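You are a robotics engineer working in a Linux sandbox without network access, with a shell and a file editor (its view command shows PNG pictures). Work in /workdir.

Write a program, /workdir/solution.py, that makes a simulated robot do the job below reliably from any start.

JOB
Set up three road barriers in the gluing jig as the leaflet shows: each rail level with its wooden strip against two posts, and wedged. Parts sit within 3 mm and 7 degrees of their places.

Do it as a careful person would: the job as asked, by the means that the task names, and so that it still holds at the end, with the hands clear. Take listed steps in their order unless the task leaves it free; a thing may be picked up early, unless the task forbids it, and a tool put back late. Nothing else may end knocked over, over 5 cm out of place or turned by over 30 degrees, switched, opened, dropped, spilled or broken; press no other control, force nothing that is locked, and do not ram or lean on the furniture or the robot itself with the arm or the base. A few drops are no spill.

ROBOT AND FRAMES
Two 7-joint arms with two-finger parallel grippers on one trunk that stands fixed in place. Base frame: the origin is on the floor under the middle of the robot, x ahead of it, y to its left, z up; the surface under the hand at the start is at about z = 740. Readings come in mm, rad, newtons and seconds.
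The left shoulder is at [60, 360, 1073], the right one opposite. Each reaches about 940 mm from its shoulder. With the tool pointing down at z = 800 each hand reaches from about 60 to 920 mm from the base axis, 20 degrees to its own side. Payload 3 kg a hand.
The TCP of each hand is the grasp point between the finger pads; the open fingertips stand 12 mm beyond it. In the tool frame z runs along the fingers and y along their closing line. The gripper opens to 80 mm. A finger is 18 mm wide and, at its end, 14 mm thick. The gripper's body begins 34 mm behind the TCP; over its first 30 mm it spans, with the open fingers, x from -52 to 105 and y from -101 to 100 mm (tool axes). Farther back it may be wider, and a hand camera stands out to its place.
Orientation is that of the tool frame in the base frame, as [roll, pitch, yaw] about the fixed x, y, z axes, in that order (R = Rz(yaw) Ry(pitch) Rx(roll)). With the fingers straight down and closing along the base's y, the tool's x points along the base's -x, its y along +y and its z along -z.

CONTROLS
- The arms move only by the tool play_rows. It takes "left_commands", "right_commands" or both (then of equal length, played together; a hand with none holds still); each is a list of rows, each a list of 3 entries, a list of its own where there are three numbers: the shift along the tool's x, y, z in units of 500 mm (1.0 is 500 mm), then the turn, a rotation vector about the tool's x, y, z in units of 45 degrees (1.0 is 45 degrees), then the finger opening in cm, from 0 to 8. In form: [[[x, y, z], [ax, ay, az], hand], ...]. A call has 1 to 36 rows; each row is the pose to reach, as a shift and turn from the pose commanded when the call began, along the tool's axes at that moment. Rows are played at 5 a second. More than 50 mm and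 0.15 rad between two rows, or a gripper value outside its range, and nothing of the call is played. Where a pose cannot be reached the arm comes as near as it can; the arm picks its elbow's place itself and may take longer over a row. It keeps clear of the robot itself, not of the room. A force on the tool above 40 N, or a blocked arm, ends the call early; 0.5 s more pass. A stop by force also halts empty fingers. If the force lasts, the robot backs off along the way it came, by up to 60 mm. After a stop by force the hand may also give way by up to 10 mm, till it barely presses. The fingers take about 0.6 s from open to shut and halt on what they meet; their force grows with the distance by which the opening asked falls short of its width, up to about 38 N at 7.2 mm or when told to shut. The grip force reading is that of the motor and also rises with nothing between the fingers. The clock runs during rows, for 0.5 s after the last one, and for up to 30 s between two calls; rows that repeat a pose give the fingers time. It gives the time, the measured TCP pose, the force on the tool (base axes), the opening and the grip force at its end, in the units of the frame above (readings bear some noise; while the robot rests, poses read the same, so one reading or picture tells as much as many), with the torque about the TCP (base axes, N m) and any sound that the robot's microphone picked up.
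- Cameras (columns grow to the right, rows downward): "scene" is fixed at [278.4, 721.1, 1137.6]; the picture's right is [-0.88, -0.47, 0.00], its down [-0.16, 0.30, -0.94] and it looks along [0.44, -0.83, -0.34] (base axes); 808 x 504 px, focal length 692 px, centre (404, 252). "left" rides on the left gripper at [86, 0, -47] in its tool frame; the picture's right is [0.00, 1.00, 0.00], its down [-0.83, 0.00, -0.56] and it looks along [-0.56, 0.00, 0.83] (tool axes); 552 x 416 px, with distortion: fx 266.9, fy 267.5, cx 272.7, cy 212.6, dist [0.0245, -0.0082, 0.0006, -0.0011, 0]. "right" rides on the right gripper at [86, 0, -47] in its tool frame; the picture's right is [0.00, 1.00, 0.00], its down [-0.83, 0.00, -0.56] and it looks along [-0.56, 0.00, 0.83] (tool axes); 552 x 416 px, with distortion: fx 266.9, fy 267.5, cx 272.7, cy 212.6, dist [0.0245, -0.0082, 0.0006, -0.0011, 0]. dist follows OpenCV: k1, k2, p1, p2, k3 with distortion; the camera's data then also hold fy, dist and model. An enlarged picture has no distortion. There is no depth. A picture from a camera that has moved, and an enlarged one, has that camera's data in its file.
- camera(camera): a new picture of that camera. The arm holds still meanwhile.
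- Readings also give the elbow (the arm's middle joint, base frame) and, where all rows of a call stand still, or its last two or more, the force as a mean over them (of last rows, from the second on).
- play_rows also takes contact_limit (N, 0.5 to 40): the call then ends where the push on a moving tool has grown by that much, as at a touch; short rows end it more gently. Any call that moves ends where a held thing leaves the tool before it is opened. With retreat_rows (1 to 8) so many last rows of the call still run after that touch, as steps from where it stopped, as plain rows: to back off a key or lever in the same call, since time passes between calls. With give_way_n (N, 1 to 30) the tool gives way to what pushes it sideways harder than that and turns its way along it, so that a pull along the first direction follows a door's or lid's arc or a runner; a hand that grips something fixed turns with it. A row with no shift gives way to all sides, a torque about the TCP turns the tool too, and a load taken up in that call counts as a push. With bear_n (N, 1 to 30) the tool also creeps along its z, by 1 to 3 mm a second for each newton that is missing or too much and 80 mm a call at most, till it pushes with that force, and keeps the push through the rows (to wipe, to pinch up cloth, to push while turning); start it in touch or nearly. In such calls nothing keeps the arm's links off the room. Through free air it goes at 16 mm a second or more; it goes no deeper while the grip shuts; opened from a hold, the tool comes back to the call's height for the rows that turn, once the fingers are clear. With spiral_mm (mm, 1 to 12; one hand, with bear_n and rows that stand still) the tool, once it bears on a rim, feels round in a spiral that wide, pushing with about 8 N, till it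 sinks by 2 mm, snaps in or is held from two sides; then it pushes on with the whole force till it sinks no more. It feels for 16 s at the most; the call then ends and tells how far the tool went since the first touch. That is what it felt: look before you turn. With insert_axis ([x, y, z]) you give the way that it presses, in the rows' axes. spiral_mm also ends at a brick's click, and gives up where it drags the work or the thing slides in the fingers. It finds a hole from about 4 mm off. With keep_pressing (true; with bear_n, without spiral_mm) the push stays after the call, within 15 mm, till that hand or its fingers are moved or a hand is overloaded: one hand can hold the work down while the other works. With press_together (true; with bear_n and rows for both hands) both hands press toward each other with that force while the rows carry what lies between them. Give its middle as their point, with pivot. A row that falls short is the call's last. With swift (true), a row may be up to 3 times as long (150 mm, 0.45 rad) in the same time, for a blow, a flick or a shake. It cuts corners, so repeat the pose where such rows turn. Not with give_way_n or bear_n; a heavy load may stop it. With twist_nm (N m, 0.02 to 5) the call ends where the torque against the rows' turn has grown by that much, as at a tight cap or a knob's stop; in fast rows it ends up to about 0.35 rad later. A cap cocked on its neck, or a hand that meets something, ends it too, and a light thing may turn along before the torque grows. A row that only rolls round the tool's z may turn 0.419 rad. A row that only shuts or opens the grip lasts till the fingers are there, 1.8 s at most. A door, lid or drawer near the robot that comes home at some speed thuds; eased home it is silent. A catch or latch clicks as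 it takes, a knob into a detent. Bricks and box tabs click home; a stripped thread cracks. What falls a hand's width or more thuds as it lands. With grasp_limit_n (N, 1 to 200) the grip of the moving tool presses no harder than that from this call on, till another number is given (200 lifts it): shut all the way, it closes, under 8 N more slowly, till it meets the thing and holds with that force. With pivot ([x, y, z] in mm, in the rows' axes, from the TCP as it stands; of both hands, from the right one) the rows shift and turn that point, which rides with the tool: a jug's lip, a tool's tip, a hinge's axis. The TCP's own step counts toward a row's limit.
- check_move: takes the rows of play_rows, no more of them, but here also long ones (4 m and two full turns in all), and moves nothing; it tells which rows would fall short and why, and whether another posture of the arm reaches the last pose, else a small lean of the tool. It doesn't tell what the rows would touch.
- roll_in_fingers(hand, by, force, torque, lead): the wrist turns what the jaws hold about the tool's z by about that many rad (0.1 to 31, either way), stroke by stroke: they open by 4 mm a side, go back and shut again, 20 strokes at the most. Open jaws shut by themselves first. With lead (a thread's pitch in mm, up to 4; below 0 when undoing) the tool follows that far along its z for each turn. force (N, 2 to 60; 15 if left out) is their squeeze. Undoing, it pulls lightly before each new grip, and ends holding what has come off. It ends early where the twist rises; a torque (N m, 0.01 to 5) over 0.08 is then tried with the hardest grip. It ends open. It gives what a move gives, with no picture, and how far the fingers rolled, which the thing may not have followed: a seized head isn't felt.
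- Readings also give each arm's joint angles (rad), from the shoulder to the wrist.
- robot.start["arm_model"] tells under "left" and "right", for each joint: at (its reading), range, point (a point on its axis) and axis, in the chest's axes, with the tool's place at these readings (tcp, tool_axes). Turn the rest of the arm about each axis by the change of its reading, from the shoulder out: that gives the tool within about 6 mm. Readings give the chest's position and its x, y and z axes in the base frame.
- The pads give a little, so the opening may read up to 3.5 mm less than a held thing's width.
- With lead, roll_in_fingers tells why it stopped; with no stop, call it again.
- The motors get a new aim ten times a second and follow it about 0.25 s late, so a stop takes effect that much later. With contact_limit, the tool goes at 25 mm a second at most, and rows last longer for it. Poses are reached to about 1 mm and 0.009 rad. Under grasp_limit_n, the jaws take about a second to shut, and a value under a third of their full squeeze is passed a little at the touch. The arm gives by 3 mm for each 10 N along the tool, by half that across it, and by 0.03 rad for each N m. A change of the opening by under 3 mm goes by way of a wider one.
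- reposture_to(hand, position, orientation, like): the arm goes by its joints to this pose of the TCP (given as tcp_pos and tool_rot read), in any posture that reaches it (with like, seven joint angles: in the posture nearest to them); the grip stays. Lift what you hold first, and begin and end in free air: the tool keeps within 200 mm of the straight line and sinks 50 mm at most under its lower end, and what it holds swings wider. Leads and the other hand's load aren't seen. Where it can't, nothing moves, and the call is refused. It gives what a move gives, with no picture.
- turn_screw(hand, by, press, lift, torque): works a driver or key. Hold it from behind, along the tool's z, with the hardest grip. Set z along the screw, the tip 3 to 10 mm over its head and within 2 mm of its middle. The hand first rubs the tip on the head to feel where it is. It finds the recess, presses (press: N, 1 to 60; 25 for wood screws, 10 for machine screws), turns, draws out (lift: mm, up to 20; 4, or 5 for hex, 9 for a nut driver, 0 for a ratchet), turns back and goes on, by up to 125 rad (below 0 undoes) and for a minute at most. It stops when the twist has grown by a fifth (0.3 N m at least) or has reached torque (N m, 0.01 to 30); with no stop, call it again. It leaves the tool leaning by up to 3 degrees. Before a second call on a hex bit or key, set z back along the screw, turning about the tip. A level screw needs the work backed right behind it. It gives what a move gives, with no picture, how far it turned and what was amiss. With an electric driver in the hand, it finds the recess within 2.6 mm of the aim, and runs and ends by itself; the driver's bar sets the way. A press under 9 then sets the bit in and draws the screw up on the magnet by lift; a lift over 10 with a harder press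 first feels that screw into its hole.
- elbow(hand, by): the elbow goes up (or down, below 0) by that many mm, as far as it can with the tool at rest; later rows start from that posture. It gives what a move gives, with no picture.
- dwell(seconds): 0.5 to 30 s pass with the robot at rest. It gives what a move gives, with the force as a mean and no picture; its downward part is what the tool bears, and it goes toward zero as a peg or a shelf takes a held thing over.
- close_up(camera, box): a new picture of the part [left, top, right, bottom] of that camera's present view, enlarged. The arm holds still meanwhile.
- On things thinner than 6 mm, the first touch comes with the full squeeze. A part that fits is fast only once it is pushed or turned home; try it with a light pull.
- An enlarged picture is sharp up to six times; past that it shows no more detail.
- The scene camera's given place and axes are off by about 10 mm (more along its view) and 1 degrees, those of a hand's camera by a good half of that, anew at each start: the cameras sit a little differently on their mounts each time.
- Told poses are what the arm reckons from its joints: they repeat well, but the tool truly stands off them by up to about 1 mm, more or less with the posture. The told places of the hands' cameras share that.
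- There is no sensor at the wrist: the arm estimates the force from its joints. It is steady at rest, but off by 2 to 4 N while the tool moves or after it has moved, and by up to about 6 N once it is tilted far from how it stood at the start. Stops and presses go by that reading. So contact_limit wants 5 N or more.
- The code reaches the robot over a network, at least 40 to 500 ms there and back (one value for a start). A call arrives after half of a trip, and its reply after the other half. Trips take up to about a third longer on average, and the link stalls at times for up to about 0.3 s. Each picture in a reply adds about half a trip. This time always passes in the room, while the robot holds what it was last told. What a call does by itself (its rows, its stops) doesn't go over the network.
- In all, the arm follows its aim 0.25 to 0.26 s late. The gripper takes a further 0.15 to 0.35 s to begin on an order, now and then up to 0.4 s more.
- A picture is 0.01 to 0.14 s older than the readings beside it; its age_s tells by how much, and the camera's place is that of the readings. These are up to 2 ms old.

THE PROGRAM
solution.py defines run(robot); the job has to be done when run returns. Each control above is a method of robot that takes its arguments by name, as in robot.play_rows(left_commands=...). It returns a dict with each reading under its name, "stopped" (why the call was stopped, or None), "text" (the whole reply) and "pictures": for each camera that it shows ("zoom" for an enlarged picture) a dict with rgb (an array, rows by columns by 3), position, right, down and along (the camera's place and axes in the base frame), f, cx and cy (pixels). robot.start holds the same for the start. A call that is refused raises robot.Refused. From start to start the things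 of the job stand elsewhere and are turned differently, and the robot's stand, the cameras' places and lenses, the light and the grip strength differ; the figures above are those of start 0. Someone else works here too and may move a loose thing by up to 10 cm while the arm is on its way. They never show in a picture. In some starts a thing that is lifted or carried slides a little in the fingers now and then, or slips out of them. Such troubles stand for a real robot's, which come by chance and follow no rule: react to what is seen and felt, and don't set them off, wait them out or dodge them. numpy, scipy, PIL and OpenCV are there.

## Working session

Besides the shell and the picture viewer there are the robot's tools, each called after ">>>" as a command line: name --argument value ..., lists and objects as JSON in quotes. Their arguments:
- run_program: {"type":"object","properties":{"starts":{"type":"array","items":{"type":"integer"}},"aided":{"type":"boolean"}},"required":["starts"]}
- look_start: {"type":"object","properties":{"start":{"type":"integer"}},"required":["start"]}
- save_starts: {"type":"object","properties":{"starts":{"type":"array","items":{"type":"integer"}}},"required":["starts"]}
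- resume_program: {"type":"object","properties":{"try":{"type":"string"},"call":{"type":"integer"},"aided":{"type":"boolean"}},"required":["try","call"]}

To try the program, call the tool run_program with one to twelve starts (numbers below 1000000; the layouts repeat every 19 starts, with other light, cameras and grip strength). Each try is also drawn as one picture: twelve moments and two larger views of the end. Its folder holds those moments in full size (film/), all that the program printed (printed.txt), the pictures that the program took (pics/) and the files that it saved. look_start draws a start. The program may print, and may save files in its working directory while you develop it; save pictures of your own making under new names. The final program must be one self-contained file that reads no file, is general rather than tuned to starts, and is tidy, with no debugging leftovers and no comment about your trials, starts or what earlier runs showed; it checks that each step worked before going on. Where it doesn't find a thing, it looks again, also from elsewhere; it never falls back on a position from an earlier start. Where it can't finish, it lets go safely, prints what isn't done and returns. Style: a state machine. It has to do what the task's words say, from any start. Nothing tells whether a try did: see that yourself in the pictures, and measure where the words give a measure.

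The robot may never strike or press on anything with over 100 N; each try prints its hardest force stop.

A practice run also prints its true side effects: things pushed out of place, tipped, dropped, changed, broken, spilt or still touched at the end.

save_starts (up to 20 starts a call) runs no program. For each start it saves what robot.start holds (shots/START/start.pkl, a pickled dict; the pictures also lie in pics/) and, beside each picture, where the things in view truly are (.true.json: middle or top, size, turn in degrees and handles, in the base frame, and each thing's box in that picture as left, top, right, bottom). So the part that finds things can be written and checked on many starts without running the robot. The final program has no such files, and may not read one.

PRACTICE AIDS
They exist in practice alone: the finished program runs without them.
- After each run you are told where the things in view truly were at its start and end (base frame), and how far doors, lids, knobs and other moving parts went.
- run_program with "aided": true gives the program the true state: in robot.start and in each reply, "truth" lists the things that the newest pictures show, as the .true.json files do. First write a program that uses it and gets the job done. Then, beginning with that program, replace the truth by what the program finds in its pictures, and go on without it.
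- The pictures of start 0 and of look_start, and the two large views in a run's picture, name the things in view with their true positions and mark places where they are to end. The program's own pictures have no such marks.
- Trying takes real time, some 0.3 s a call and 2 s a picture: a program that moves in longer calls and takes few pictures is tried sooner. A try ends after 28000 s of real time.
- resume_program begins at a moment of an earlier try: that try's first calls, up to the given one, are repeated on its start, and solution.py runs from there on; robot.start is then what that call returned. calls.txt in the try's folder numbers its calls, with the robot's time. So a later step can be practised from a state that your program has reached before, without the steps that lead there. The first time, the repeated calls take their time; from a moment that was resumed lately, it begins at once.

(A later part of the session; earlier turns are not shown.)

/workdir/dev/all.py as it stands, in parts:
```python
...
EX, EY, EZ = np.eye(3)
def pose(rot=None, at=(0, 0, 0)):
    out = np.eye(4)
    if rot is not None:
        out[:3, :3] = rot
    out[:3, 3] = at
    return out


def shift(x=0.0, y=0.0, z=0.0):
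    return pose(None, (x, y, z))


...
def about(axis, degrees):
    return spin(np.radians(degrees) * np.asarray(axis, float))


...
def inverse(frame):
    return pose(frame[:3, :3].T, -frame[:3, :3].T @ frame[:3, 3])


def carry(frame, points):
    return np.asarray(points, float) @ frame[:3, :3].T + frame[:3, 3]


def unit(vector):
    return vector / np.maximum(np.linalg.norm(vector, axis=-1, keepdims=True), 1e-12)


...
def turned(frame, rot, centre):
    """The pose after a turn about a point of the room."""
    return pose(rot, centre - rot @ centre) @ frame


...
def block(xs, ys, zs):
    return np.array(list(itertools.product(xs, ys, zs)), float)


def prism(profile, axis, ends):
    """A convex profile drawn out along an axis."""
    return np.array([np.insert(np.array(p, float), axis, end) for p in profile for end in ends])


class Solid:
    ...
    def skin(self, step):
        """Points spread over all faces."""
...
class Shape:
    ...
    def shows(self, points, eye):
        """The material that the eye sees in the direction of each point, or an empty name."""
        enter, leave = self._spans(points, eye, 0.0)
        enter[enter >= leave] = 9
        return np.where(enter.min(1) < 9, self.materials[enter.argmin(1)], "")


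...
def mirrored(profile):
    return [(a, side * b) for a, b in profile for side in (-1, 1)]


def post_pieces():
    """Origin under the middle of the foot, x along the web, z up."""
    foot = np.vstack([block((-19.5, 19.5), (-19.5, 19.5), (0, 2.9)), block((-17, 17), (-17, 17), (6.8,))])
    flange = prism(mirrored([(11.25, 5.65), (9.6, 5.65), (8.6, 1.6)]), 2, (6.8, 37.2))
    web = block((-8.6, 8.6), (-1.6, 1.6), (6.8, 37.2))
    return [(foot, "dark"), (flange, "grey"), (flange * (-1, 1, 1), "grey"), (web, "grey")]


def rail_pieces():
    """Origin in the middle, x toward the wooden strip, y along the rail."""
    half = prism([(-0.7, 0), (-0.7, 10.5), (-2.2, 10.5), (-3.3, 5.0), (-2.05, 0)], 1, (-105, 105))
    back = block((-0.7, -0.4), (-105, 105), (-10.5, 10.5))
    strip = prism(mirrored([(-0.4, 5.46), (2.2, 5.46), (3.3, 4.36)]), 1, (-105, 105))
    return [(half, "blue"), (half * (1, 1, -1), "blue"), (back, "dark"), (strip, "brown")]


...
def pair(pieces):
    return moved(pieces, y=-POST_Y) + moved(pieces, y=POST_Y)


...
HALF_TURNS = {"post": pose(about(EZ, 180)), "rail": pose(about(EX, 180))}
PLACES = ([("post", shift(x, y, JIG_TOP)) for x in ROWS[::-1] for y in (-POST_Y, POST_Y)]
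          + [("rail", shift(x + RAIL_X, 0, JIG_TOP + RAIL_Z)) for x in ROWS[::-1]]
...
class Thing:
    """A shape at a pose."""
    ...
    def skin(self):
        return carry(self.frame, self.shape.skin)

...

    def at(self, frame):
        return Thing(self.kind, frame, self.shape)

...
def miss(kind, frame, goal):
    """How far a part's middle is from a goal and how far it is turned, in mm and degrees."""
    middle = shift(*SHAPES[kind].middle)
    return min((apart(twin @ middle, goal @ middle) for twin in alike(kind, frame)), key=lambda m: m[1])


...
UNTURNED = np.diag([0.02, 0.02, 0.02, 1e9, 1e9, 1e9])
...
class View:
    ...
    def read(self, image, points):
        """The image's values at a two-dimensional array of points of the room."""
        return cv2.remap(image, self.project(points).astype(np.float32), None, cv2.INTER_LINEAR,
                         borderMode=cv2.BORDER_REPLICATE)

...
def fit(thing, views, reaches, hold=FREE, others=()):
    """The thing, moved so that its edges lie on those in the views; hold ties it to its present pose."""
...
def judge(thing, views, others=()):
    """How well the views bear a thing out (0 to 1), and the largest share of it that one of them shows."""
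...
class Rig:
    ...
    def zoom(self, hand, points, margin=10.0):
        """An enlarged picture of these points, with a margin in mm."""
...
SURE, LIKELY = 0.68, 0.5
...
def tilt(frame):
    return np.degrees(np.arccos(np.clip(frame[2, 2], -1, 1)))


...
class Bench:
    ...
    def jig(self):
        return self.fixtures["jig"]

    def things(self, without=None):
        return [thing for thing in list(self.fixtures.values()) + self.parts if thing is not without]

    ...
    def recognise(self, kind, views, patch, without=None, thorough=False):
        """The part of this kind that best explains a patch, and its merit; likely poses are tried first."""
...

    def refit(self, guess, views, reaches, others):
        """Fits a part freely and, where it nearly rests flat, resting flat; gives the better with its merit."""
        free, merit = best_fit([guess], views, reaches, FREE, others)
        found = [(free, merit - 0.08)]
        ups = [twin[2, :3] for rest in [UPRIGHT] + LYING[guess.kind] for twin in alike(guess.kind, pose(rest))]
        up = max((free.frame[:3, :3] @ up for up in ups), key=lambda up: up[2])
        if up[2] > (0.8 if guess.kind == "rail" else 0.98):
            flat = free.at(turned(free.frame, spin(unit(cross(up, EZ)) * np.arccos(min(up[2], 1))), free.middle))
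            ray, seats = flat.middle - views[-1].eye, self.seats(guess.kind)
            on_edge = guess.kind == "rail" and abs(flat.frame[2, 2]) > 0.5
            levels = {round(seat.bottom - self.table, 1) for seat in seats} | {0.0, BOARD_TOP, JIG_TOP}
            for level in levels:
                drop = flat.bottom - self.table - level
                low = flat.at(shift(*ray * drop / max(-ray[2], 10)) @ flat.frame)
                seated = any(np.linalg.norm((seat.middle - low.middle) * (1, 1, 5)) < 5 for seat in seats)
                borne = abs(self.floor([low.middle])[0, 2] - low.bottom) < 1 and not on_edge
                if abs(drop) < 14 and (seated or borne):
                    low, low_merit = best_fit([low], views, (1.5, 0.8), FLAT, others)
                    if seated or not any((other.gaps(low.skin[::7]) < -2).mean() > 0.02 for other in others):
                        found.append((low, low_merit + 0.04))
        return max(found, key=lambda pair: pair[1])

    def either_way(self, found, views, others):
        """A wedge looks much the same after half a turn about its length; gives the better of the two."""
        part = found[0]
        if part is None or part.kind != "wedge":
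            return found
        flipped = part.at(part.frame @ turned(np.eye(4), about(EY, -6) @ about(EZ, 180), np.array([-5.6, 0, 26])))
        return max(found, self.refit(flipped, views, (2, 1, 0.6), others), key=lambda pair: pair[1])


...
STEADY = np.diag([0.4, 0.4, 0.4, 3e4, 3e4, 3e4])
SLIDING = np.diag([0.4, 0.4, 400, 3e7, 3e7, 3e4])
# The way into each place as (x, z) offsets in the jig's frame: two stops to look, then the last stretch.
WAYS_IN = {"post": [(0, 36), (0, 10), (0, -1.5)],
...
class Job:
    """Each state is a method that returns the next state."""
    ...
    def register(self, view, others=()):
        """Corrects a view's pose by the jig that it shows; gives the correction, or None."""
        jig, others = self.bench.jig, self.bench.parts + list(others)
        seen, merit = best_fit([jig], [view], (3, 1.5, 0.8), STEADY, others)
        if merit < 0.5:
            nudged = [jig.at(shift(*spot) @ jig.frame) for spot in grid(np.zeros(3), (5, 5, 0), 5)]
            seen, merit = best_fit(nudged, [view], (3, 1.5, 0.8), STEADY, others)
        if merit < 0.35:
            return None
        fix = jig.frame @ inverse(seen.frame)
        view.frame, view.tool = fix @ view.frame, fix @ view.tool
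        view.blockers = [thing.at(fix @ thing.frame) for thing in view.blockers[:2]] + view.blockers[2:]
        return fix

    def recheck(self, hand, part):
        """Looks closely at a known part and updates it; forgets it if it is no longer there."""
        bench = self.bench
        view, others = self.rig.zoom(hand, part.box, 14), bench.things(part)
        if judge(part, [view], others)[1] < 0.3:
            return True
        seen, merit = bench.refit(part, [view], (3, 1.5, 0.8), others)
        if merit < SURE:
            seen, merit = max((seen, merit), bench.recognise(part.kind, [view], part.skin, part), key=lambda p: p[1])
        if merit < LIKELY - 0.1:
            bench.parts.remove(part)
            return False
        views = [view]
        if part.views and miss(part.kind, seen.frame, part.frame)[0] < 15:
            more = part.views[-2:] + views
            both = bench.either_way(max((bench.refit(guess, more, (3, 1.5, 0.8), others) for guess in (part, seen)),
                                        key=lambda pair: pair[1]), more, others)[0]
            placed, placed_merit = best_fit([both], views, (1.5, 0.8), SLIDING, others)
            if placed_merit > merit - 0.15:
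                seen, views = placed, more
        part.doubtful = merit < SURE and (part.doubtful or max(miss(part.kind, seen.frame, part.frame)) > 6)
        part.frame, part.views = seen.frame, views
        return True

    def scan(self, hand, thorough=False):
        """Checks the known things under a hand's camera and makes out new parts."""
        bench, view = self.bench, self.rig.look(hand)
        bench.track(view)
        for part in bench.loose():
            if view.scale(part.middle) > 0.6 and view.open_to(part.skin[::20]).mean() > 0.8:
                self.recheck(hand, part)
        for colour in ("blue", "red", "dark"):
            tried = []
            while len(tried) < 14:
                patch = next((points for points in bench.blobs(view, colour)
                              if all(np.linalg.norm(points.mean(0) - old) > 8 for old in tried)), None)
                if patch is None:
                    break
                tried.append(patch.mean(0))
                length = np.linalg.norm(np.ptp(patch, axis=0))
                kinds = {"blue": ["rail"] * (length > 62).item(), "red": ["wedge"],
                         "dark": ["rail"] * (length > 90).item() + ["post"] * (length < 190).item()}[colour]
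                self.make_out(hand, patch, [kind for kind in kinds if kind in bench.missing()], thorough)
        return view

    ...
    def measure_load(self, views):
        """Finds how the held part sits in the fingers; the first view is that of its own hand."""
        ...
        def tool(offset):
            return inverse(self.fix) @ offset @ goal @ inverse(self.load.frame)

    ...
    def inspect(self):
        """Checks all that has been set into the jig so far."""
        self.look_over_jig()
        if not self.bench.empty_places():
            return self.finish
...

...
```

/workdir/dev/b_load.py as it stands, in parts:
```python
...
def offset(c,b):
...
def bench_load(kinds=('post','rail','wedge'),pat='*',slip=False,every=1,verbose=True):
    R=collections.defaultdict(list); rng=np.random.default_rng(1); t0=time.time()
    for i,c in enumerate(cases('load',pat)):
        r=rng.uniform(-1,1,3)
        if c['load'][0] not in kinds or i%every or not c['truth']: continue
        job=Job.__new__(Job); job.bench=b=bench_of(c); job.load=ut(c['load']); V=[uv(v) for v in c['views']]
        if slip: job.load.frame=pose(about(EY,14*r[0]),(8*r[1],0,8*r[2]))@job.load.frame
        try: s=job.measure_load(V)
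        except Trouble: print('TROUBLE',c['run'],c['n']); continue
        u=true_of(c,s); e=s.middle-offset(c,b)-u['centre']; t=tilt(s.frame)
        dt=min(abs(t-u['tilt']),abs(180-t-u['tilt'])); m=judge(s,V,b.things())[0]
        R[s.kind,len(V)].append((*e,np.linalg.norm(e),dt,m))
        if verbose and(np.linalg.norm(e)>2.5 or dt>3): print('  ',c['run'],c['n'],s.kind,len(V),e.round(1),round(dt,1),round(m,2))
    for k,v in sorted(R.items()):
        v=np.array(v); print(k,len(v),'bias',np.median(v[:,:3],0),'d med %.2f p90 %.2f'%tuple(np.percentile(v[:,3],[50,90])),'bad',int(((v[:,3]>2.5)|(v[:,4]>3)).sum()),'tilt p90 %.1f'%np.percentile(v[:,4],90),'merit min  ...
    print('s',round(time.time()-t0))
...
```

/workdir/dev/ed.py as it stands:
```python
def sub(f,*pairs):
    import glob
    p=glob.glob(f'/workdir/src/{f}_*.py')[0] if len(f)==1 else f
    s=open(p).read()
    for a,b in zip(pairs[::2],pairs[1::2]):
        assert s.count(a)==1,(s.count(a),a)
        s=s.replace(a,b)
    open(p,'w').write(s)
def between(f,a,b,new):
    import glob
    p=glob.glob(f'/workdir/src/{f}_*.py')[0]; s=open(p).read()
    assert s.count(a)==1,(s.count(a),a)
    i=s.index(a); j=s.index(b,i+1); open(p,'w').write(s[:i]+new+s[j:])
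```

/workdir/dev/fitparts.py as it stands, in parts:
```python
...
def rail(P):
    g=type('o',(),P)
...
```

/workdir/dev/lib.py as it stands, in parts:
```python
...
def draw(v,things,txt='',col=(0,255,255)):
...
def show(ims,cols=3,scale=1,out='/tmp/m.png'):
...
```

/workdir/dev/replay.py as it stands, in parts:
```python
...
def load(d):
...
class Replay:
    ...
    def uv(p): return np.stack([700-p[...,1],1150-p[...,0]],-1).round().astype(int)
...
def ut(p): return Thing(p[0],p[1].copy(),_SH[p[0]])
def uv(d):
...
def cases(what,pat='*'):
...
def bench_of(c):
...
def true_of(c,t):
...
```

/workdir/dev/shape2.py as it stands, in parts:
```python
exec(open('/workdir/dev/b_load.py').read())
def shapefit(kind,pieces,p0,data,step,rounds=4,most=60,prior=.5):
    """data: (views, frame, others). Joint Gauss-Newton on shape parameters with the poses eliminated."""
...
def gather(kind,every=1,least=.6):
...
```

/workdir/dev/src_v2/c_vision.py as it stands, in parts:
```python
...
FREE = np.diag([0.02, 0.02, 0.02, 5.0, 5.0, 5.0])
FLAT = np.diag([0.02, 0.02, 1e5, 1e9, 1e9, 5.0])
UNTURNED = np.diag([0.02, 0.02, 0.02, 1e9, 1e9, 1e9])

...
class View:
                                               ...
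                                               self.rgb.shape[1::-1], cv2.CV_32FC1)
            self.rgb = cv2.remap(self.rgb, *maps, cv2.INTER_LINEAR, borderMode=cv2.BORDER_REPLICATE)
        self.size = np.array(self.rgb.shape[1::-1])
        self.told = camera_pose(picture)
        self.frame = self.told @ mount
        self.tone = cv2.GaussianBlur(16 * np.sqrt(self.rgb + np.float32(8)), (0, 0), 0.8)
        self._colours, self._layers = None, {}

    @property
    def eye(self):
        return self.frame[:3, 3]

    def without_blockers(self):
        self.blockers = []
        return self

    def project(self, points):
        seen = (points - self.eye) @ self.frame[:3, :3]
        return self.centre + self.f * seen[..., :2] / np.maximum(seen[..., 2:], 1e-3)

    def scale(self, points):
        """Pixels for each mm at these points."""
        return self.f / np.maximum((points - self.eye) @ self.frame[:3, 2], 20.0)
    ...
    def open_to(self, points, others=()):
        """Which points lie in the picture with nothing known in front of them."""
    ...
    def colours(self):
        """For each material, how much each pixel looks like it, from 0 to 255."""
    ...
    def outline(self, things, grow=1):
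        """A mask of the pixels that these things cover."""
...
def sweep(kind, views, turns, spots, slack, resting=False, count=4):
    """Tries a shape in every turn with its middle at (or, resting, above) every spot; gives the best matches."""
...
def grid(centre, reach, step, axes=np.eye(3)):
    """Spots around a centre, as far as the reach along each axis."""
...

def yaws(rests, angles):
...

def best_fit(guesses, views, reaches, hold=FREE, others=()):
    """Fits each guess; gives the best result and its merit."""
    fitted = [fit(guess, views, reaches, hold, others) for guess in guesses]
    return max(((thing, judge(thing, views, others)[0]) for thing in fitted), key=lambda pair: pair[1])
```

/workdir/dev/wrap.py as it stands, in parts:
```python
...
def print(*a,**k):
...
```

View /tmp/m.png

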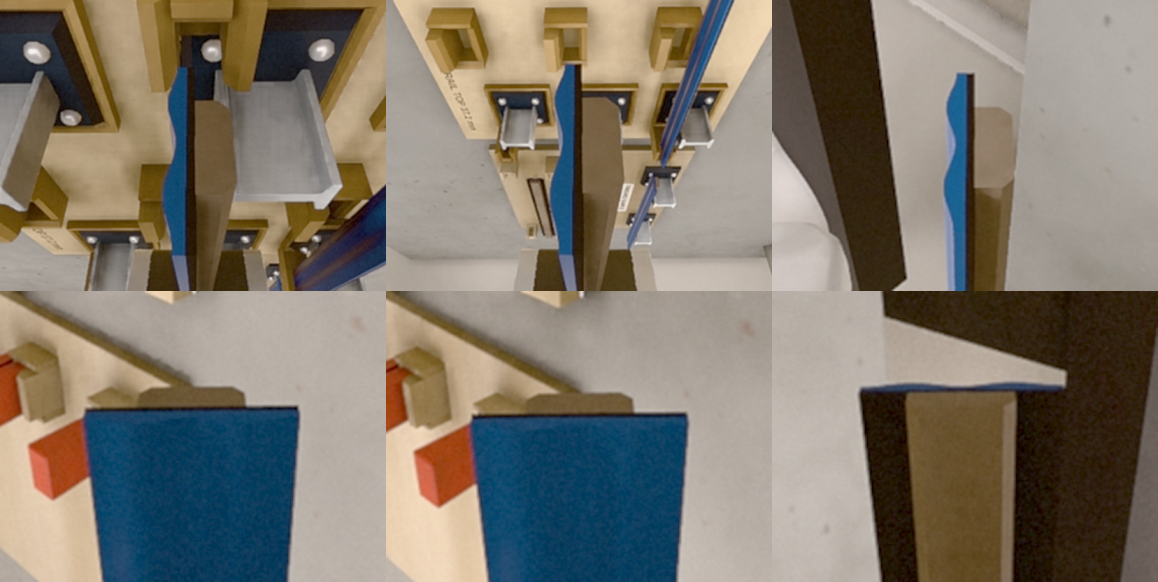

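```bash
cd /workdir; export OMP_NUM_THREADS=1; python3 - <<'E'
exec(open('/workdir/dev/shape2.py').read())
def pieces(p):
    xb,xt,xg,zg,xd,zs,xc,zc,xs,L=p
    half = prism([(xb, 0), (xb, 10.5), (xt, 10.5), (xg, zg), (-2.05, 0)], 1, (-L, L))
    back = block((xb, xd), (-L, L), (-10.5, 10.5))
    strip = prism(mirrored([(xd, zs), (xc, zs), (xs, zc)]), 1, (-L, L))
    return [(half, "blue"), (half * (1, 1, -1), "blue"), (back, "dark"), (strip, "brown")]
D=gather('rail',1,.5); print(len(D))
shapefit('rail',pieces,[-.7,-2.2,-3.3,5,-.4,5.46,2.2,4.36,3.3,105],D,.9,4,30,20)
def pieces(p):
    F,h1,G,h2,a,b,c,w,t=p
    foot = np.vstack([block((-F, F), (-F, F), (0, h1)), block((-G, G), (-G, G), (h2,))])
    flange = prism(mirrored([(a, w), (b, w), (c, t)]), 2, (h2, 37.2))
    web = block((-c, c), (-t, t), (h2, 37.2))
    return [(foot, "dark"), (flange, "grey"), (flange * (-1, 1, 1), "grey"), (web, "grey")]
D=gather('post',3); print(len(D))
shapefit('post',pieces,[19.5,2.9,17,6.8,11.25,9.6,8.6,5.65,1.6],D,1.6,3,60,20)
E
```

```text
44
[ -0.78  -2.13  -3.2    5.    -0.62   5.45   2.16   4.2    3.38 104.98] 0.175 0.839
[ -0.83  -2.05  -3.14   4.99  -0.78   5.45   2.13   4.17   3.43 104.99] 0.158 0.861
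[ -0.86  -2.    -3.11   4.98  -0.85   5.47   2.12   4.16   3.47 105.02] 0.147 0.867
[ -0.89  -1.95  -3.1    4.98  -0.89   5.47   2.1    4.19   3.49 105.05] 0.143 0.867
31
[19.58  2.93 17.06  6.73 11.28  9.48  8.53  5.71  1.6 ] 0.161 0.812
[19.61  2.95 17.08  6.71 11.29  9.43  8.49  5.73  1.59] 0.146 0.829
[19.63  2.95 17.08  6.71 11.29  9.41  8.46  5.73  1.59] 0.141 0.834
```

```bash
cd /workdir; export OMP_NUM_THREADS=1; python3 - <<'E'
import sys; sys.path.insert(0,'dev')
from ed import *
sub('b',"block((-19.5, 19.5), (-19.5, 19.5), (0, 2.9)), block((-17, 17), (-17, 17), (6.8,))","block((-19.6, 19.6), (-19.6, 19.6), (0, 2.9)), block((-17.1, 17.1), (-17.1, 17.1), (6.7,))",
"[(11.25, 5.65), (9.6, 5.65), (8.6, 1.6)]), 2, (6.8, 37.2))","[(11.25, 5.7), (9.4, 5.7), (8.5, 1.6)]), 2, (6.7, 37.2))",
"block((-8.6, 8.6), (-1.6, 1.6), (6.8, 37.2))","block((-8.5, 8.5), (-1.6, 1.6), (6.7, 37.2))",
"[(-0.7, 0), (-0.7, 10.5), (-2.2, 10.5), (-3.3, 5.0), (-2.05, 0)]","[(-1.15, 0), (-1.15, 10.5), (-2.1, 10.5), (-3.3, 5.0), (-2.2, 0)]",
"block((-0.7, -0.4),","block((-1.15, -0.95),","[(-0.4, 5.46), (2.2, 5.46), (3.3, 4.36)]","[(-0.95, 5.5), (2.0, 5.5), (3.3, 4.2)]")
sub('/workdir/dev/b_load.py',"e=s.middle-offset","C=carry(s.frame,s.shape.corners); e=(C.min(0)+C.max(0))/2-offset")
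E
cat > /tmp/t1.py <<'E'
exec(open('/workdir/dev/b_load.py').read())
import inspect
src=inspect.getsource(fit); ml=inspect.getsource(Job.measure_load) if 0 else None
for floor in sys.argv[1:]:
    print('floor',floor); exec(src.replace('0.12',floor)); bench_load(('wedge',),verbose=False)
E
python3 /tmp/t1.py 0.12 0.25 > /tmp/o1 & python3 /tmp/t1.py 0.4 0.6; wait; cat /tmp/o1
```

```text
floor 0.4
('wedge', 1) 14 bias [-1.05  0.29 -0.44] d med 2.63 p90 3.46 bad 8 tilt p90 6.0 merit min 0.73 med 0.87
('wedge', 2) 38 bias [-0.36 -0.07  0.51] d med 0.83 p90 3.72 bad 8 tilt p90 3.0 merit min 0.59 med 0.87
s 10
floor 0.6
('wedge', 1) 14 bias [-1.01  0.29 -0.55] d med 2.63 p90 3.46 bad 8 tilt p90 6.0 merit min 0.71 med 0.87
('wedge', 2) 38 bias [-0.37 -0.08  0.53] d med 0.82 p90 3.60 bad 8 tilt p90 3.2 merit min 0.58 med 0.86
s 8
floor 0.12
('wedge', 1) 14 bias [-0.89  0.28  0.07] d med 2.32 p90 3.33 bad 6 tilt p90 6.0 merit min 0.79 med 0.88
('wedge', 2) 38 bias [-0.29 -0.06  0.42] d med 0.85 p90 3.82 bad 8 tilt p90 3.0 merit min 0.61 med 0.88
s 7
floor 0.25
('wedge', 1) 14 bias [-1.05  0.29 -0.25] d med 2.61 p90 3.40 bad 7 tilt p90 6.0 merit min 0.74 med 0.87
('wedge', 2) 38 bias [-0.35 -0.07  0.49] d med 0.85 p90 3.87 bad 8 tilt p90 3.2 merit min 0.59 med 0.88
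s 8
```

```bash
cd /workdir; export OMP_NUM_THREADS=1; python3 - <<'E'
exec(open('/workdir/dev/b_load.py').read())
bench_load(('wedge',))
for c in cases('load','015_start0'):
    if c['n'] in (422,438):
        job=Job.__new__(Job); job.bench=bench_of(c); job.load=ut(c['load']); V=[uv(v) for v in c['views']]
        s=job.measure_load(V); O=job.bench.things(); print(c['n'],true_of(c,s),offset(c,job.bench))
        for flip in (0,1):
          for a in (-6,-4,-2,0,2,4,6):
            R=about(EY,a)@about(EZ,180*flip); t=s.at(pose(R,s.middle-R@s.shape.middle)); f=fit(t,V,(4,3,2,1,.6),UNTURNED,O)
            print(flip,a,f.middle,np.round([judge(f,[v],O)[0] for v in V],2))
E
```

```text
   015_0 428 wedge 2 [-3.7 -0.   2.2] 2.6 0.68
   015_0 435 wedge 2 [ 6.1  0.4 16.2] 11.7 0.61
   015_0 438 wedge 2 [-3.  -0.3  1.9] 2.5 0.71
   015_0 441 wedge 2 [-3.3  0.   2.1] 2.7 0.69
   015_0 448 wedge 2 [-2.2  0.5 -1. ] 13.4 0.65
   015_0 451 wedge 2 [-2.6 -0.4  1.8] 3.0 0.72
   015_0 454 wedge 2 [-3.3 -0.   1.9] 3.0 0.73
   015_0 461 wedge 2 [15.2  0.4 -4.2] 63.0 0.61
   015_0 521 wedge 1 [ 1.   2.6 -1.1] 5.8 0.86
   015_0 523 wedge 1 [ 0.5  2.5 -1. ] 5.7 0.91
   015_0 542 wedge 1 [-1.4 -0.3  2.7] 5.6 0.88
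   015_0 544 wedge 1 [-0.7 -0.5  2.4] 4.1 0.87
   015_0 562 wedge 1 [ 0.8  3.3 -1. ] 6.0 0.86
   015_0 564 wedge 1 [ 1.2  2.9 -1.5] 6.0 0.91
('wedge', 1) 14 bias [-0.89  0.28  0.07] d med 2.32 p90 3.33 bad 6 tilt p90 6.0 merit min 0.79 med 0.88
('wedge', 2) 38 bias [-0.29 -0.06  0.42] d med 0.85 p90 3.82 bad 8 tilt p90 3.0 merit min 0.61 med 0.88
s 7
422 {'name': 'red wedge', 'centre': [725.0, -121.0, 809.0], 'size': [24.0, 14.0, 52.0], 'yaw': -90.0, 'tilt': 1, 'foot_top_z': [783.0, 835.0]} [ 0.52 -0.81  0.94]
0 -6 [ 720.67 -121.45  812.4 ] [0.59 0.54]
0 -4 [ 721.85 -121.46  811.95] [0.73 0.57]
0 -2 [ 722.46 -121.43  812.07] [0.76 0.63]
0 0 [ 722.37 -121.43  813.02] [0.69 0.82]
0 2 [ 722.63 -121.47  813.43] [0.66 0.81]
0 4 [ 723.24 -121.44  813.56] [0.67 0.73]
0 6 [ 723.94 -121.41  813.67] [0.73 0.6 ]
1 -6 [ 724.97 -121.43  813.1 ] [0.62 0.81]
1 -4 [ 725.02 -121.45  812.86] [0.43 0.75]
1 -2 [ 725.95 -121.41  813.63] [0.69 0.66]
1 0 [ 726.61 -121.41  813.71] [0.72 0.57]
1 2 [ 727.62 -121.4   813.34] [0.76 0.56]
1 4 [ 728.31 -121.42  813.17] [0.57 0.57]
1 6 [ 728.92 -121.41  813.09] [0.55 0.57]
438 {'name': 'red wedge', 'centre': [730.0, -120.0, 826.0], 'size': [24.0, 14.0, 52.0], 'yaw': -90.0, 'tilt': 4, 'foot_top_z': [800.0, 853.0]} [ 0.52 -0.81  0.94]
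0 -6 [ 725.53 -121.44  827.16] [0.52 0.44]
0 -4 [ 726.26 -121.32  827.65] [0.48 0.45]
0 -2 [ 726.5  -121.28  828.5 ] [0.48 0.45]
0 0 [ 726.22 -121.17  829.04] [0.68 0.56]
0 2 [ 726.98 -121.11  828.78] [0.8  0.64]
0 4 [ 727.29 -121.18  828.83] [0.77 0.73]
0 6 [ 727.53 -121.12  829.47] [0.67 0.71]
1 -6 [ 729.28 -121.28  828.61] [0.69 0.56]
1 -4 [ 729.73 -121.15  828.72] [0.72 0.62]
1 -2 [ 729.62 -121.11  829.44] [0.66 0.78]
1 0 [ 729.9  -121.07  829.73] [0.64 0.76]
1 2 [ 730.63 -121.15  829.93] [0.7  0.56]
1 4 [ 731.49 -121.2   829.6 ] [0.67 0.5 ]
1 6 [ 732.05 -121.15  829.74] [0.68 0.43]
```

```bash
cd /workdir; export OMP_NUM_THREADS=1; rm -f /tmp/m.png; awk '$1>=395 && $1<=430' runs/015_start0/log.txt | grep register | cut -c1-130; python3 - <<'E'
exec(open('/workdir/dev/b_load.py').read())
ims=[]
for c in cases('load','015_start0'):
    if c['n'] in (419,422):
        b=bench_of(c); V=[uv(v) for v in c['views']]; t=Thing('wedge',V[0].tool@c['load'][1])
        ims.append(draw(V[1],[b.jig,t])); print(V[1].eye,V[1].told[:3,3])
show(ims,2,1.3)
E
```

```text
395  662      register 0.82 jig [ 740.3 -121.3  766.2] tilt 0.1 yaw -0.0 | true d 3.4 tilt 0 yaw 0.0 moved 0.7 0.1
396  663      register 0.48 jig [ 739.9 -120.8  766.1] tilt 0.1 yaw -0.2 | true d 3.2 tilt 0 yaw 0.0 moved 0.7 0.1
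396  663      register 0.72 jig [ 737.7 -124.6  767.5] tilt 0.1 yaw -0.2 | true d 6.8 tilt 0 yaw 0.0 moved 2.7 0.1
398  667      register 0.86 jig [ 740.3 -121.   766.3] tilt 0.1 yaw -0.0 | true d 3.5 tilt 0 yaw 0.0 moved 0.4 0.1
399  668      register 0.46 jig [ 739.9 -121.   766.3] tilt 0.1 yaw -0.1 | true d 3.4 tilt 0 yaw 0.0 moved 0.7 0.1
399  669      register 0.74 jig [ 736.2 -121.5  768.4] tilt 0.1 yaw -0.3 | true d 6.7 tilt 0 yaw 0.0 moved 4.8 0.2
401  672      register 0.91 jig [ 740.1 -121.1  766.2] tilt 0.1 yaw -0.1 | true d 3.4 tilt 0 yaw 0.0 moved 0.6 0.1
402  673      register 0.49 jig [ 739.7 -120.8  766.1] tilt 0.2 yaw -0.1 | true d 3.2 tilt 0 yaw 0.0 moved 1.0 0.2
402  674      register 0.75 jig [ 736.1 -121.5  768.4] tilt 0.1 yaw -0.3 | true d 6.8 tilt 0 yaw 0.0 moved 4.7 0.2
407  679      register 0.89 jig [ 740.2 -121.1  766.2] tilt 0.1 yaw -0.1 | true d 3.4 tilt 0 yaw 0.0 moved 0.5 0.1
408  680      register 0.48 jig [ 739.4 -121.   766.3] tilt 0.1 yaw -0.1 | true d 3.5 tilt 0 yaw 0.0 moved 1.1 0.1
408  681      register 0.74 jig [ 736.1 -121.5  768.4] tilt 0.1 yaw -0.3 | true d 6.8 tilt 0 yaw 0.0 moved 4.8 0.2
418  695      register 0.82 jig [ 740.5 -121.2  766.1] tilt 0.1 yaw -0.0 | true d 3.3 tilt 0 yaw 0.0 moved 0.6 0.1
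419  696      register 0.50 jig [ 739.6 -120.8  766.1] tilt 0.2 yaw -0.1 | true d 3.3 tilt 0 yaw 0.0 moved 1.0 0.2
419  697      register 0.74 jig [ 737.6 -124.4  767.5] tilt 0.1 yaw -0.3 | true d 6.7 tilt 0 yaw 0.0 moved 2.7 0.2
421  701      register 0.85 jig [ 740.3 -121.1  766.2] tilt 0.1 yaw -0.0 | true d 3.4 tilt 0 yaw 0.0 moved 0.5 0.2
422  702      register 0.52 jig [ 739.4 -120.9  766.3] tilt 0.2 yaw -0.2 | true d 3.4 tilt 0 yaw 0.0 moved 1.2 0.2
424  705      register 0.84 jig [ 740.3 -121.2  766.1] tilt 0.1 yaw -0.0 | true d 3.4 tilt 0 yaw 0.0 moved 0.6 0.2
425  706      register 0.50 jig [ 739.2 -121.   766.4] tilt 0.2 yaw -0.1 | true d 3.6 tilt 0 yaw 0.0 moved 1.3 0.2
425  707      register 0.78 jig [ 736.1 -121.6  768.5] tilt 0.1 yaw -0.2 | true d 6.9 tilt 0 yaw 0.0 moved 4.7 0.1
427  710      register 0.88 jig [ 740.4 -120.9  766.2] tilt 0.1 yaw -0.0 | true d 3.3 tilt 0 yaw 0.0 moved 0.4 0.1
428  711      register 0.51 jig [ 739.4 -120.9  766.2] tilt 0.2 yaw -0.2 | true d 3.3 tilt 0 yaw 0.0 moved 1.2 0.2
[ 311.06  594.   1085.95] [ 310.2  590.3 1089.3]
[ 311.39  591.45 1087.68] [ 310.3  590.3 1089.3]
```

View /tmp/m.png

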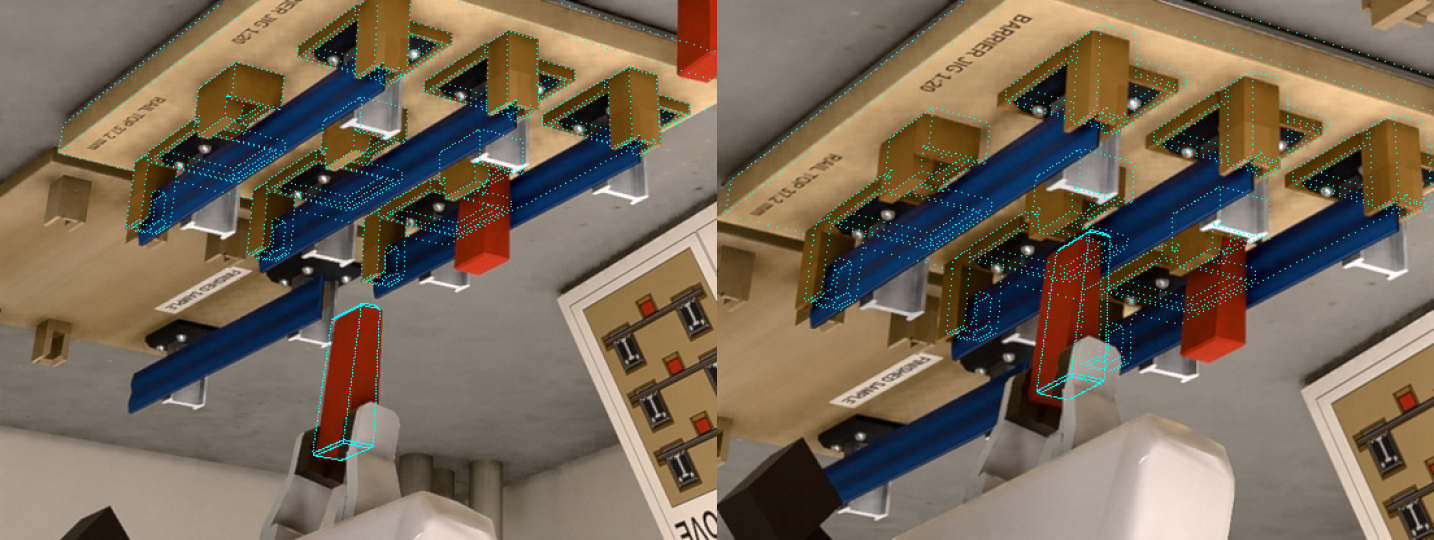

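```bash
cd /workdir; export OMP_NUM_THREADS=1; python3 - <<'E'
import sys; sys.path.insert(0,'dev')
from ed import *
sub('h','''        if merit < 0.5:
            nudged = [jig.at(shift(*spot) @ jig.frame) for spot in grid(np.zeros(3), (5, 5, 0), 5)]
            seen, merit = best_fit(nudged, [view], (3, 1.5, 0.8), STEADY, others)
        if merit < 0.35:
''','''        if merit < SURE:
            guesses = sweep("jig", [view], yaws([jig.frame[:3, :3]], (-2, 0, 2)), grid(jig.middle, (18, 18, 0), 1.2), 1)
            seen, merit = best_fit([seen] + guesses[:2], [view], (2, 1.2, 0.8), STEADY, others)
        if merit < 0.45:
''')
between('h',"    def recheck","    def scan",'''    def recheck(self, hand, part):
        """Looks closely at a known part; tells whether it is still there."""
        return self.bench.update(part, self.rig.zoom(hand, part.box, 14))

''')
sub('f',"    def refit(",'''    def update(self, part, view):
        """Brings a known part up to date by a new view, or forgets it; tells whether it is still there."""
        others, views = self.things(part), [view]
        if judge(part, views, others)[1] < 0.3:
            return True
        seen, merit = best_fit([part], views, (3, 1.5, 0.8), SLIDING, others)
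        if not part.settled or merit < LIKELY or miss(part.kind, seen.frame, part.frame)[0] > 3:
            seen, merit = self.refit(part, views, (3, 1.5, 0.8), others)
            if merit < SURE:
                seen, merit = better((seen, merit), self.recognise(part.kind, views, part.skin, part))
            if merit < LIKELY - 0.1:
                self.parts.remove(part)
                return False
            if part.views and miss(part.kind, seen.frame, part.frame)[0] < 15:
                more = part.views[-2:] + views
                both = self.either_way(better(*(self.refit(guess, more, (3, 1.5, 0.8), others)
                                                for guess in (part, seen))), more, others)[0]
                placed, placed_merit = best_fit([both], views, (1.5, 0.8), SLIDING, others)
                if placed_merit > merit - 0.15:
                    seen, views = placed, more
            part.doubtful = merit < SURE and (part.doubtful or max(miss(part.kind, seen.frame, part.frame)) > 6)
            part.views = views
        part.frame = seen.frame
        return True

    def refit(''',"        return max(found, key=lambda pair: pair[1])","        return better(*found)",
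"max(found, self.refit(flipped, views, (2, 1, 0.6), others), key=lambda pair: pair[1])","better(found, self.refit(part.at(part.frame @ WEDGE_FLIP), views, (2, 1, 0.6), others))",
"        flipped = part.at(part.frame @ turned(np.eye(4), about(EY, -6) @ about(EZ, 180), np.array([-5.6, 0, 26])))\n","")
sub('b','''PLACES = (''','''WEDGE_FLIP = turned(np.eye(4), about(EY, -5.7) @ about(EZ, 180), np.array([-5.72, 0, 26]))
PLACES = (''','''    def at(self, frame):''','''    @property
    def settled(self):
        """Whether it has been made out beyond doubt, from two directions."""
        rays = unit(np.array([view.eye for view in self.views]).reshape(-1, 3) - self.middle)
        return not self.doubtful and (rays @ rays.T < 0.95).any()

    def at(self, frame):''')
sub('h',"SLIDING = np.diag([0.4, 0.4, 400, 3e7, 3e7, 3e4])\n","")
sub('c',"UNTURNED =","SLIDING = np.diag([0.4, 0.4, 400, 3e7, 3e7, 3e3])\nUNTURNED =")
s=open('src/c_vision.py').read(); i=s.index("def best_fit")
open('src/c_vision.py','w').write(s[:i]+'''def better(*findings):
    return max(findings, key=lambda finding: finding[1])


def end_shift(rail, views, others):
    """How far a rail has to go along its length to end where its colours end."""
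    tips = rail.shape.skin[np.abs(rail.shape.skin[:, 1]) > 65][::3]
    probes = np.vstack([tips, tips + 40 * np.sign(tips) * EY])
    shifts = np.arange(-38.0, 39)
    merits = -0.15 * np.abs(shifts)
    for view in views:
        points = probes[view.open_to(carry(rail.frame, probes), others)]
        if len(points):
            eye = carry(inverse(rail.frame), view.eye)
            shown = np.array([rail.shape.shows(points - y * EY, eye - y * EY) for y in shifts])
            for name, weight in (("blue", 1.0), ("dark", 0.5)):
                own = view.outline([thing for thing in others if name in thing.shape.materials]) == 0
                votes = own * (view.colours[name] / np.float32(255) - np.float32(0.4))
                merits += weight * (shown == name) @ view.read(votes, carry(rail.frame, points)[None])[0]
    return shifts[merits.argmax()]


def best_fit(guesses, views, reaches, hold=FREE, others=()):
    """Fits each guess; gives the best result and its merit."""
    fitted = [fit(guess, views, reaches, hold, others) for guess in guesses]
    best, merit = better(*((thing, judge(thing, views, others)[0]) for thing in fitted))
    slid = end_shift(best, views, others) if best.kind == "rail" and merit > 0.3 else 0
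    if abs(slid) > 1:
        best = fit(best.at(best.frame @ shift(y=slid)), views, (2, 1, 0.6), hold, others)
        merit = judge(best, views, others)[0]
    return best, merit


''')
sub('/workdir/dev/b_load.py',"        if slip:","        if len(V)==2 and job.register(V[1],[job.load.at(V[0].tool@job.load.frame)]) is None: print('unregistered',c['run'],c['n'])\n        if slip:")
E
cat >> dev/b_load.py <<'E'
def err(c,b,s):
    u=true_of(c,s); C=carry(s.frame,s.shape.corners); e=(C.min(0)+C.max(0))/2-(0,0,b.table-740)-u['centre']; t=tilt(s.frame)
    return e,min(abs(t-u['tilt']),abs(180-t-u['tilt']))
def bench_recheck(kinds=('post','rail','wedge'),pat='*',verbose=True):
    """each part's state is carried from one case to the next"""
    R=collections.defaultdict(list); t0=time.time(); state={}
    for c in cases('recheck',pat):
        b=bench_of(c); p=b.things()[c['index']]
        if p.kind not in kinds or not c['truth']: continue
        v=uv(c['views'][0]); p.views=[uv(d) for d in c['old']]
        key=c['old'] and c['old'][-1]['rgb'].tobytes()[-200:]
        if key and key in state: p.frame,p.views,p.doubtful=state.pop(key)
        elif key: p.frame=b.refit(p,p.views,(2,1,.6),b.things(p))[0].frame
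        ok=b.update(p,v); state[c['views'][0]['rgb'].tobytes()[-200:]]=p.frame,p.views,p.doubtful
        m,sh=judge(p,[v],b.things(p)); e,dt=err(c,b,p); d=np.linalg.norm(e)
        if sh<.3 or d>30 and ok and m>.7: continue
        if ok: R[p.kind,bool(np.linalg.norm(v.eye-p.middle)<200)].append((*e,d,dt,m))
        if verbose and(not ok or d>3 or dt>3.5 or p.doubtful or m<.55): print('  ',c['run'],c['n'],p.kind,ok,'doubt' if p.doubtful else '',len(p.views),e.round(1),'tilt',round(tilt(p.frame)),round(dt,1),round(m,2))
    for k,v in sorted(R.items()):
        v=np.array(v); print(k,len(v),'bias',np.median(v[:,:3],0),'d med %.2f p90 %.2f'%tuple(np.percentile(v[:,3],[50,90])),'bad',int(((v[:,3]>3)|(v[:,4]>3.5)).sum()),'merit min %.2f med %.2f'%(v[:,5].min(),np.median(v[:,5])))
    print('s',round(time.time()-t0))
E
python3 -c "exec(open('/workdir/dev/b_load.py').read()); bench_load()" > /tmp/o1 2>&1 & python3 -c "exec(open('/workdir/dev/b_load.py').read()); bench_recheck()"; wait; cat /tmp/o1
```

```text
   015_0 257 rail True  3 [-0.2 -4.3  3.1] tilt 0 0.4 0.61
   015_0 485 wedge True  2 [ 2.6 -1.8  0. ] tilt 0 0.0 0.92
   015_0 529 wedge True  1 [1.4 1.1 2. ] tilt 90 6.0 0.87
   015_0 550 wedge True  1 [-0.5 -0.8  2. ] tilt 90 6.0 0.79
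   015_0 570 wedge True  1 [1.5 2.  2. ] tilt 90 6.0 0.82
   015_1 55 rail True doubt 1 [ -5.9 158.4  -3.3] tilt 90 90.0 0.38
   015_3 76 post True  2 [ 4.9 -0.6 -3.9] tilt 11 0.3 0.87
   015_3 77 post True  2 [ 1.6  0.4 -3.2] tilt 0 0.4 0.84
   015_3 79 post True  2 [ 2.3 -0.1 -2.1] tilt 0 0.4 0.89
   015_3 80 post True  2 [ 2.5  0.2 -2.2] tilt 1 0.6 0.83
   015_3 85 post True  1 [-0.6  3.  -0.4] tilt 0 0.0 0.76
   015_3 143 post True  2 [ 2.3  0.2 -2.2] tilt 1 0.6 0.82
   015_3 166 post True  2 [ 3.6 -0.7 -3.9] tilt 11 0.3 0.86
   015_3 167 post True  2 [-2.1 -4.3 -1.8] tilt 13 3.5 0.81
   015_3 223 post True  2 [-1.6 -4.  -1.8] tilt 13 3.5 0.77
   015_3 247 post True  2 [ 4.6 -1.5 -3.9] tilt 11 0.3 0.74
   015_3 309 rail True  2 [1.3 3.2 0.5] tilt 0 3.0 0.78
   015_4 82 post False  1 [-5.3 26.7  0.4] tilt 104 76.5 0.16
   015_4 188 post True  2 [-1.3 -5.   1.1] tilt 15 0.6 0.77
   015_4 212 post True  2 [-3.  -0.7  0.3] tilt 11 0.2 0.9
('post', False) 20 bias [ 1.51 -0.16 -0.4 ] d med 2.21 p90 5.12 bad 6 merit min 0.80 med 0.87
('post', True) 26 bias [ 0.26  0.32 -0.4 ] d med 1.30 p90 3.92 bad 6 merit min 0.74 med 0.84
('rail', False) 11 bias [ 0.64 -0.28  0.5 ] d med 1.34 p90 2.55 bad 1 merit min 0.38 med 0.87
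('rail', True) 20 bias [0.27 0.64 0.5 ] d med 1.01 p90 2.53 bad 2 merit min 0.55 med 0.83
('wedge', False) 23 bias [ 1.14 -0.1   0.  ] d med 1.60 p90 2.69 bad 1 merit min 0.83 med 0.91
('wedge', True) 36 bias [ 0.36 -0.3   1.35] d med 2.04 p90 2.41 bad 3 merit min 0.79 med 0.92
s 35
unregistered 015_0 304
   015_0 435 wedge 2 [-0.4  0.5  1.2] 3.8 0.74
   015_0 461 wedge 2 [-0.5  0.5  0.6] 4.0 0.74
   015_0 521 wedge 1 [ 1.   2.6 -1.1] 5.8 0.86
   015_0 523 wedge 1 [ 0.5  2.5 -1. ] 5.7 0.91
   015_0 542 wedge 1 [-1.4 -0.3  2.7] 5.6 0.88
   015_0 544 wedge 1 [-0.7 -0.5  2.4] 4.1 0.87
   015_0 562 wedge 1 [ 0.8  3.3 -1. ] 6.0 0.86
   015_0 564 wedge 1 [ 1.2  2.9 -1.5] 6.0 0.91
   015_3 364 rail 1 [-4.   1.3  2.4] 0.3 0.85
   015_4 337 rail 2 [-0.6  2.4  1.3] 1.2 0.81
   015_4 340 rail 2 [-0.7  2.3  1.2] 1.6 0.82
('post', 1) 4 bias [-0.12  0.37  0.19] d med 0.67 p90 0.87 bad 0 tilt p90 0.3 merit min 0.79 med 0.82
('post', 2) 59 bias [ 0.07 -0.13  0.21] d med 0.56 p90 1.13 bad 0 tilt p90 0.7 merit min 0.65 med 0.81
('rail', 1) 7 bias [-1.26  0.47  1.15] d med 1.86 p90 3.18 bad 1 tilt p90 1.7 merit min 0.85 med 0.89
('rail', 2) 47 bias [0.07 0.26 0.27] d med 0.83 p90 1.80 bad 2 tilt p90 1.3 merit min 0.66 med 0.84
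('wedge', 1) 14 bias [-0.89  0.28  0.07] d med 2.32 p90 3.33 bad 6 tilt p90 6.0 merit min 0.79 med 0.88
('wedge', 2) 38 bias [-0.2  -0.06  0.34] d med 0.71 p90 1.20 bad 2 tilt p90 2.0 merit min 0.73 med 0.88
s 37
```

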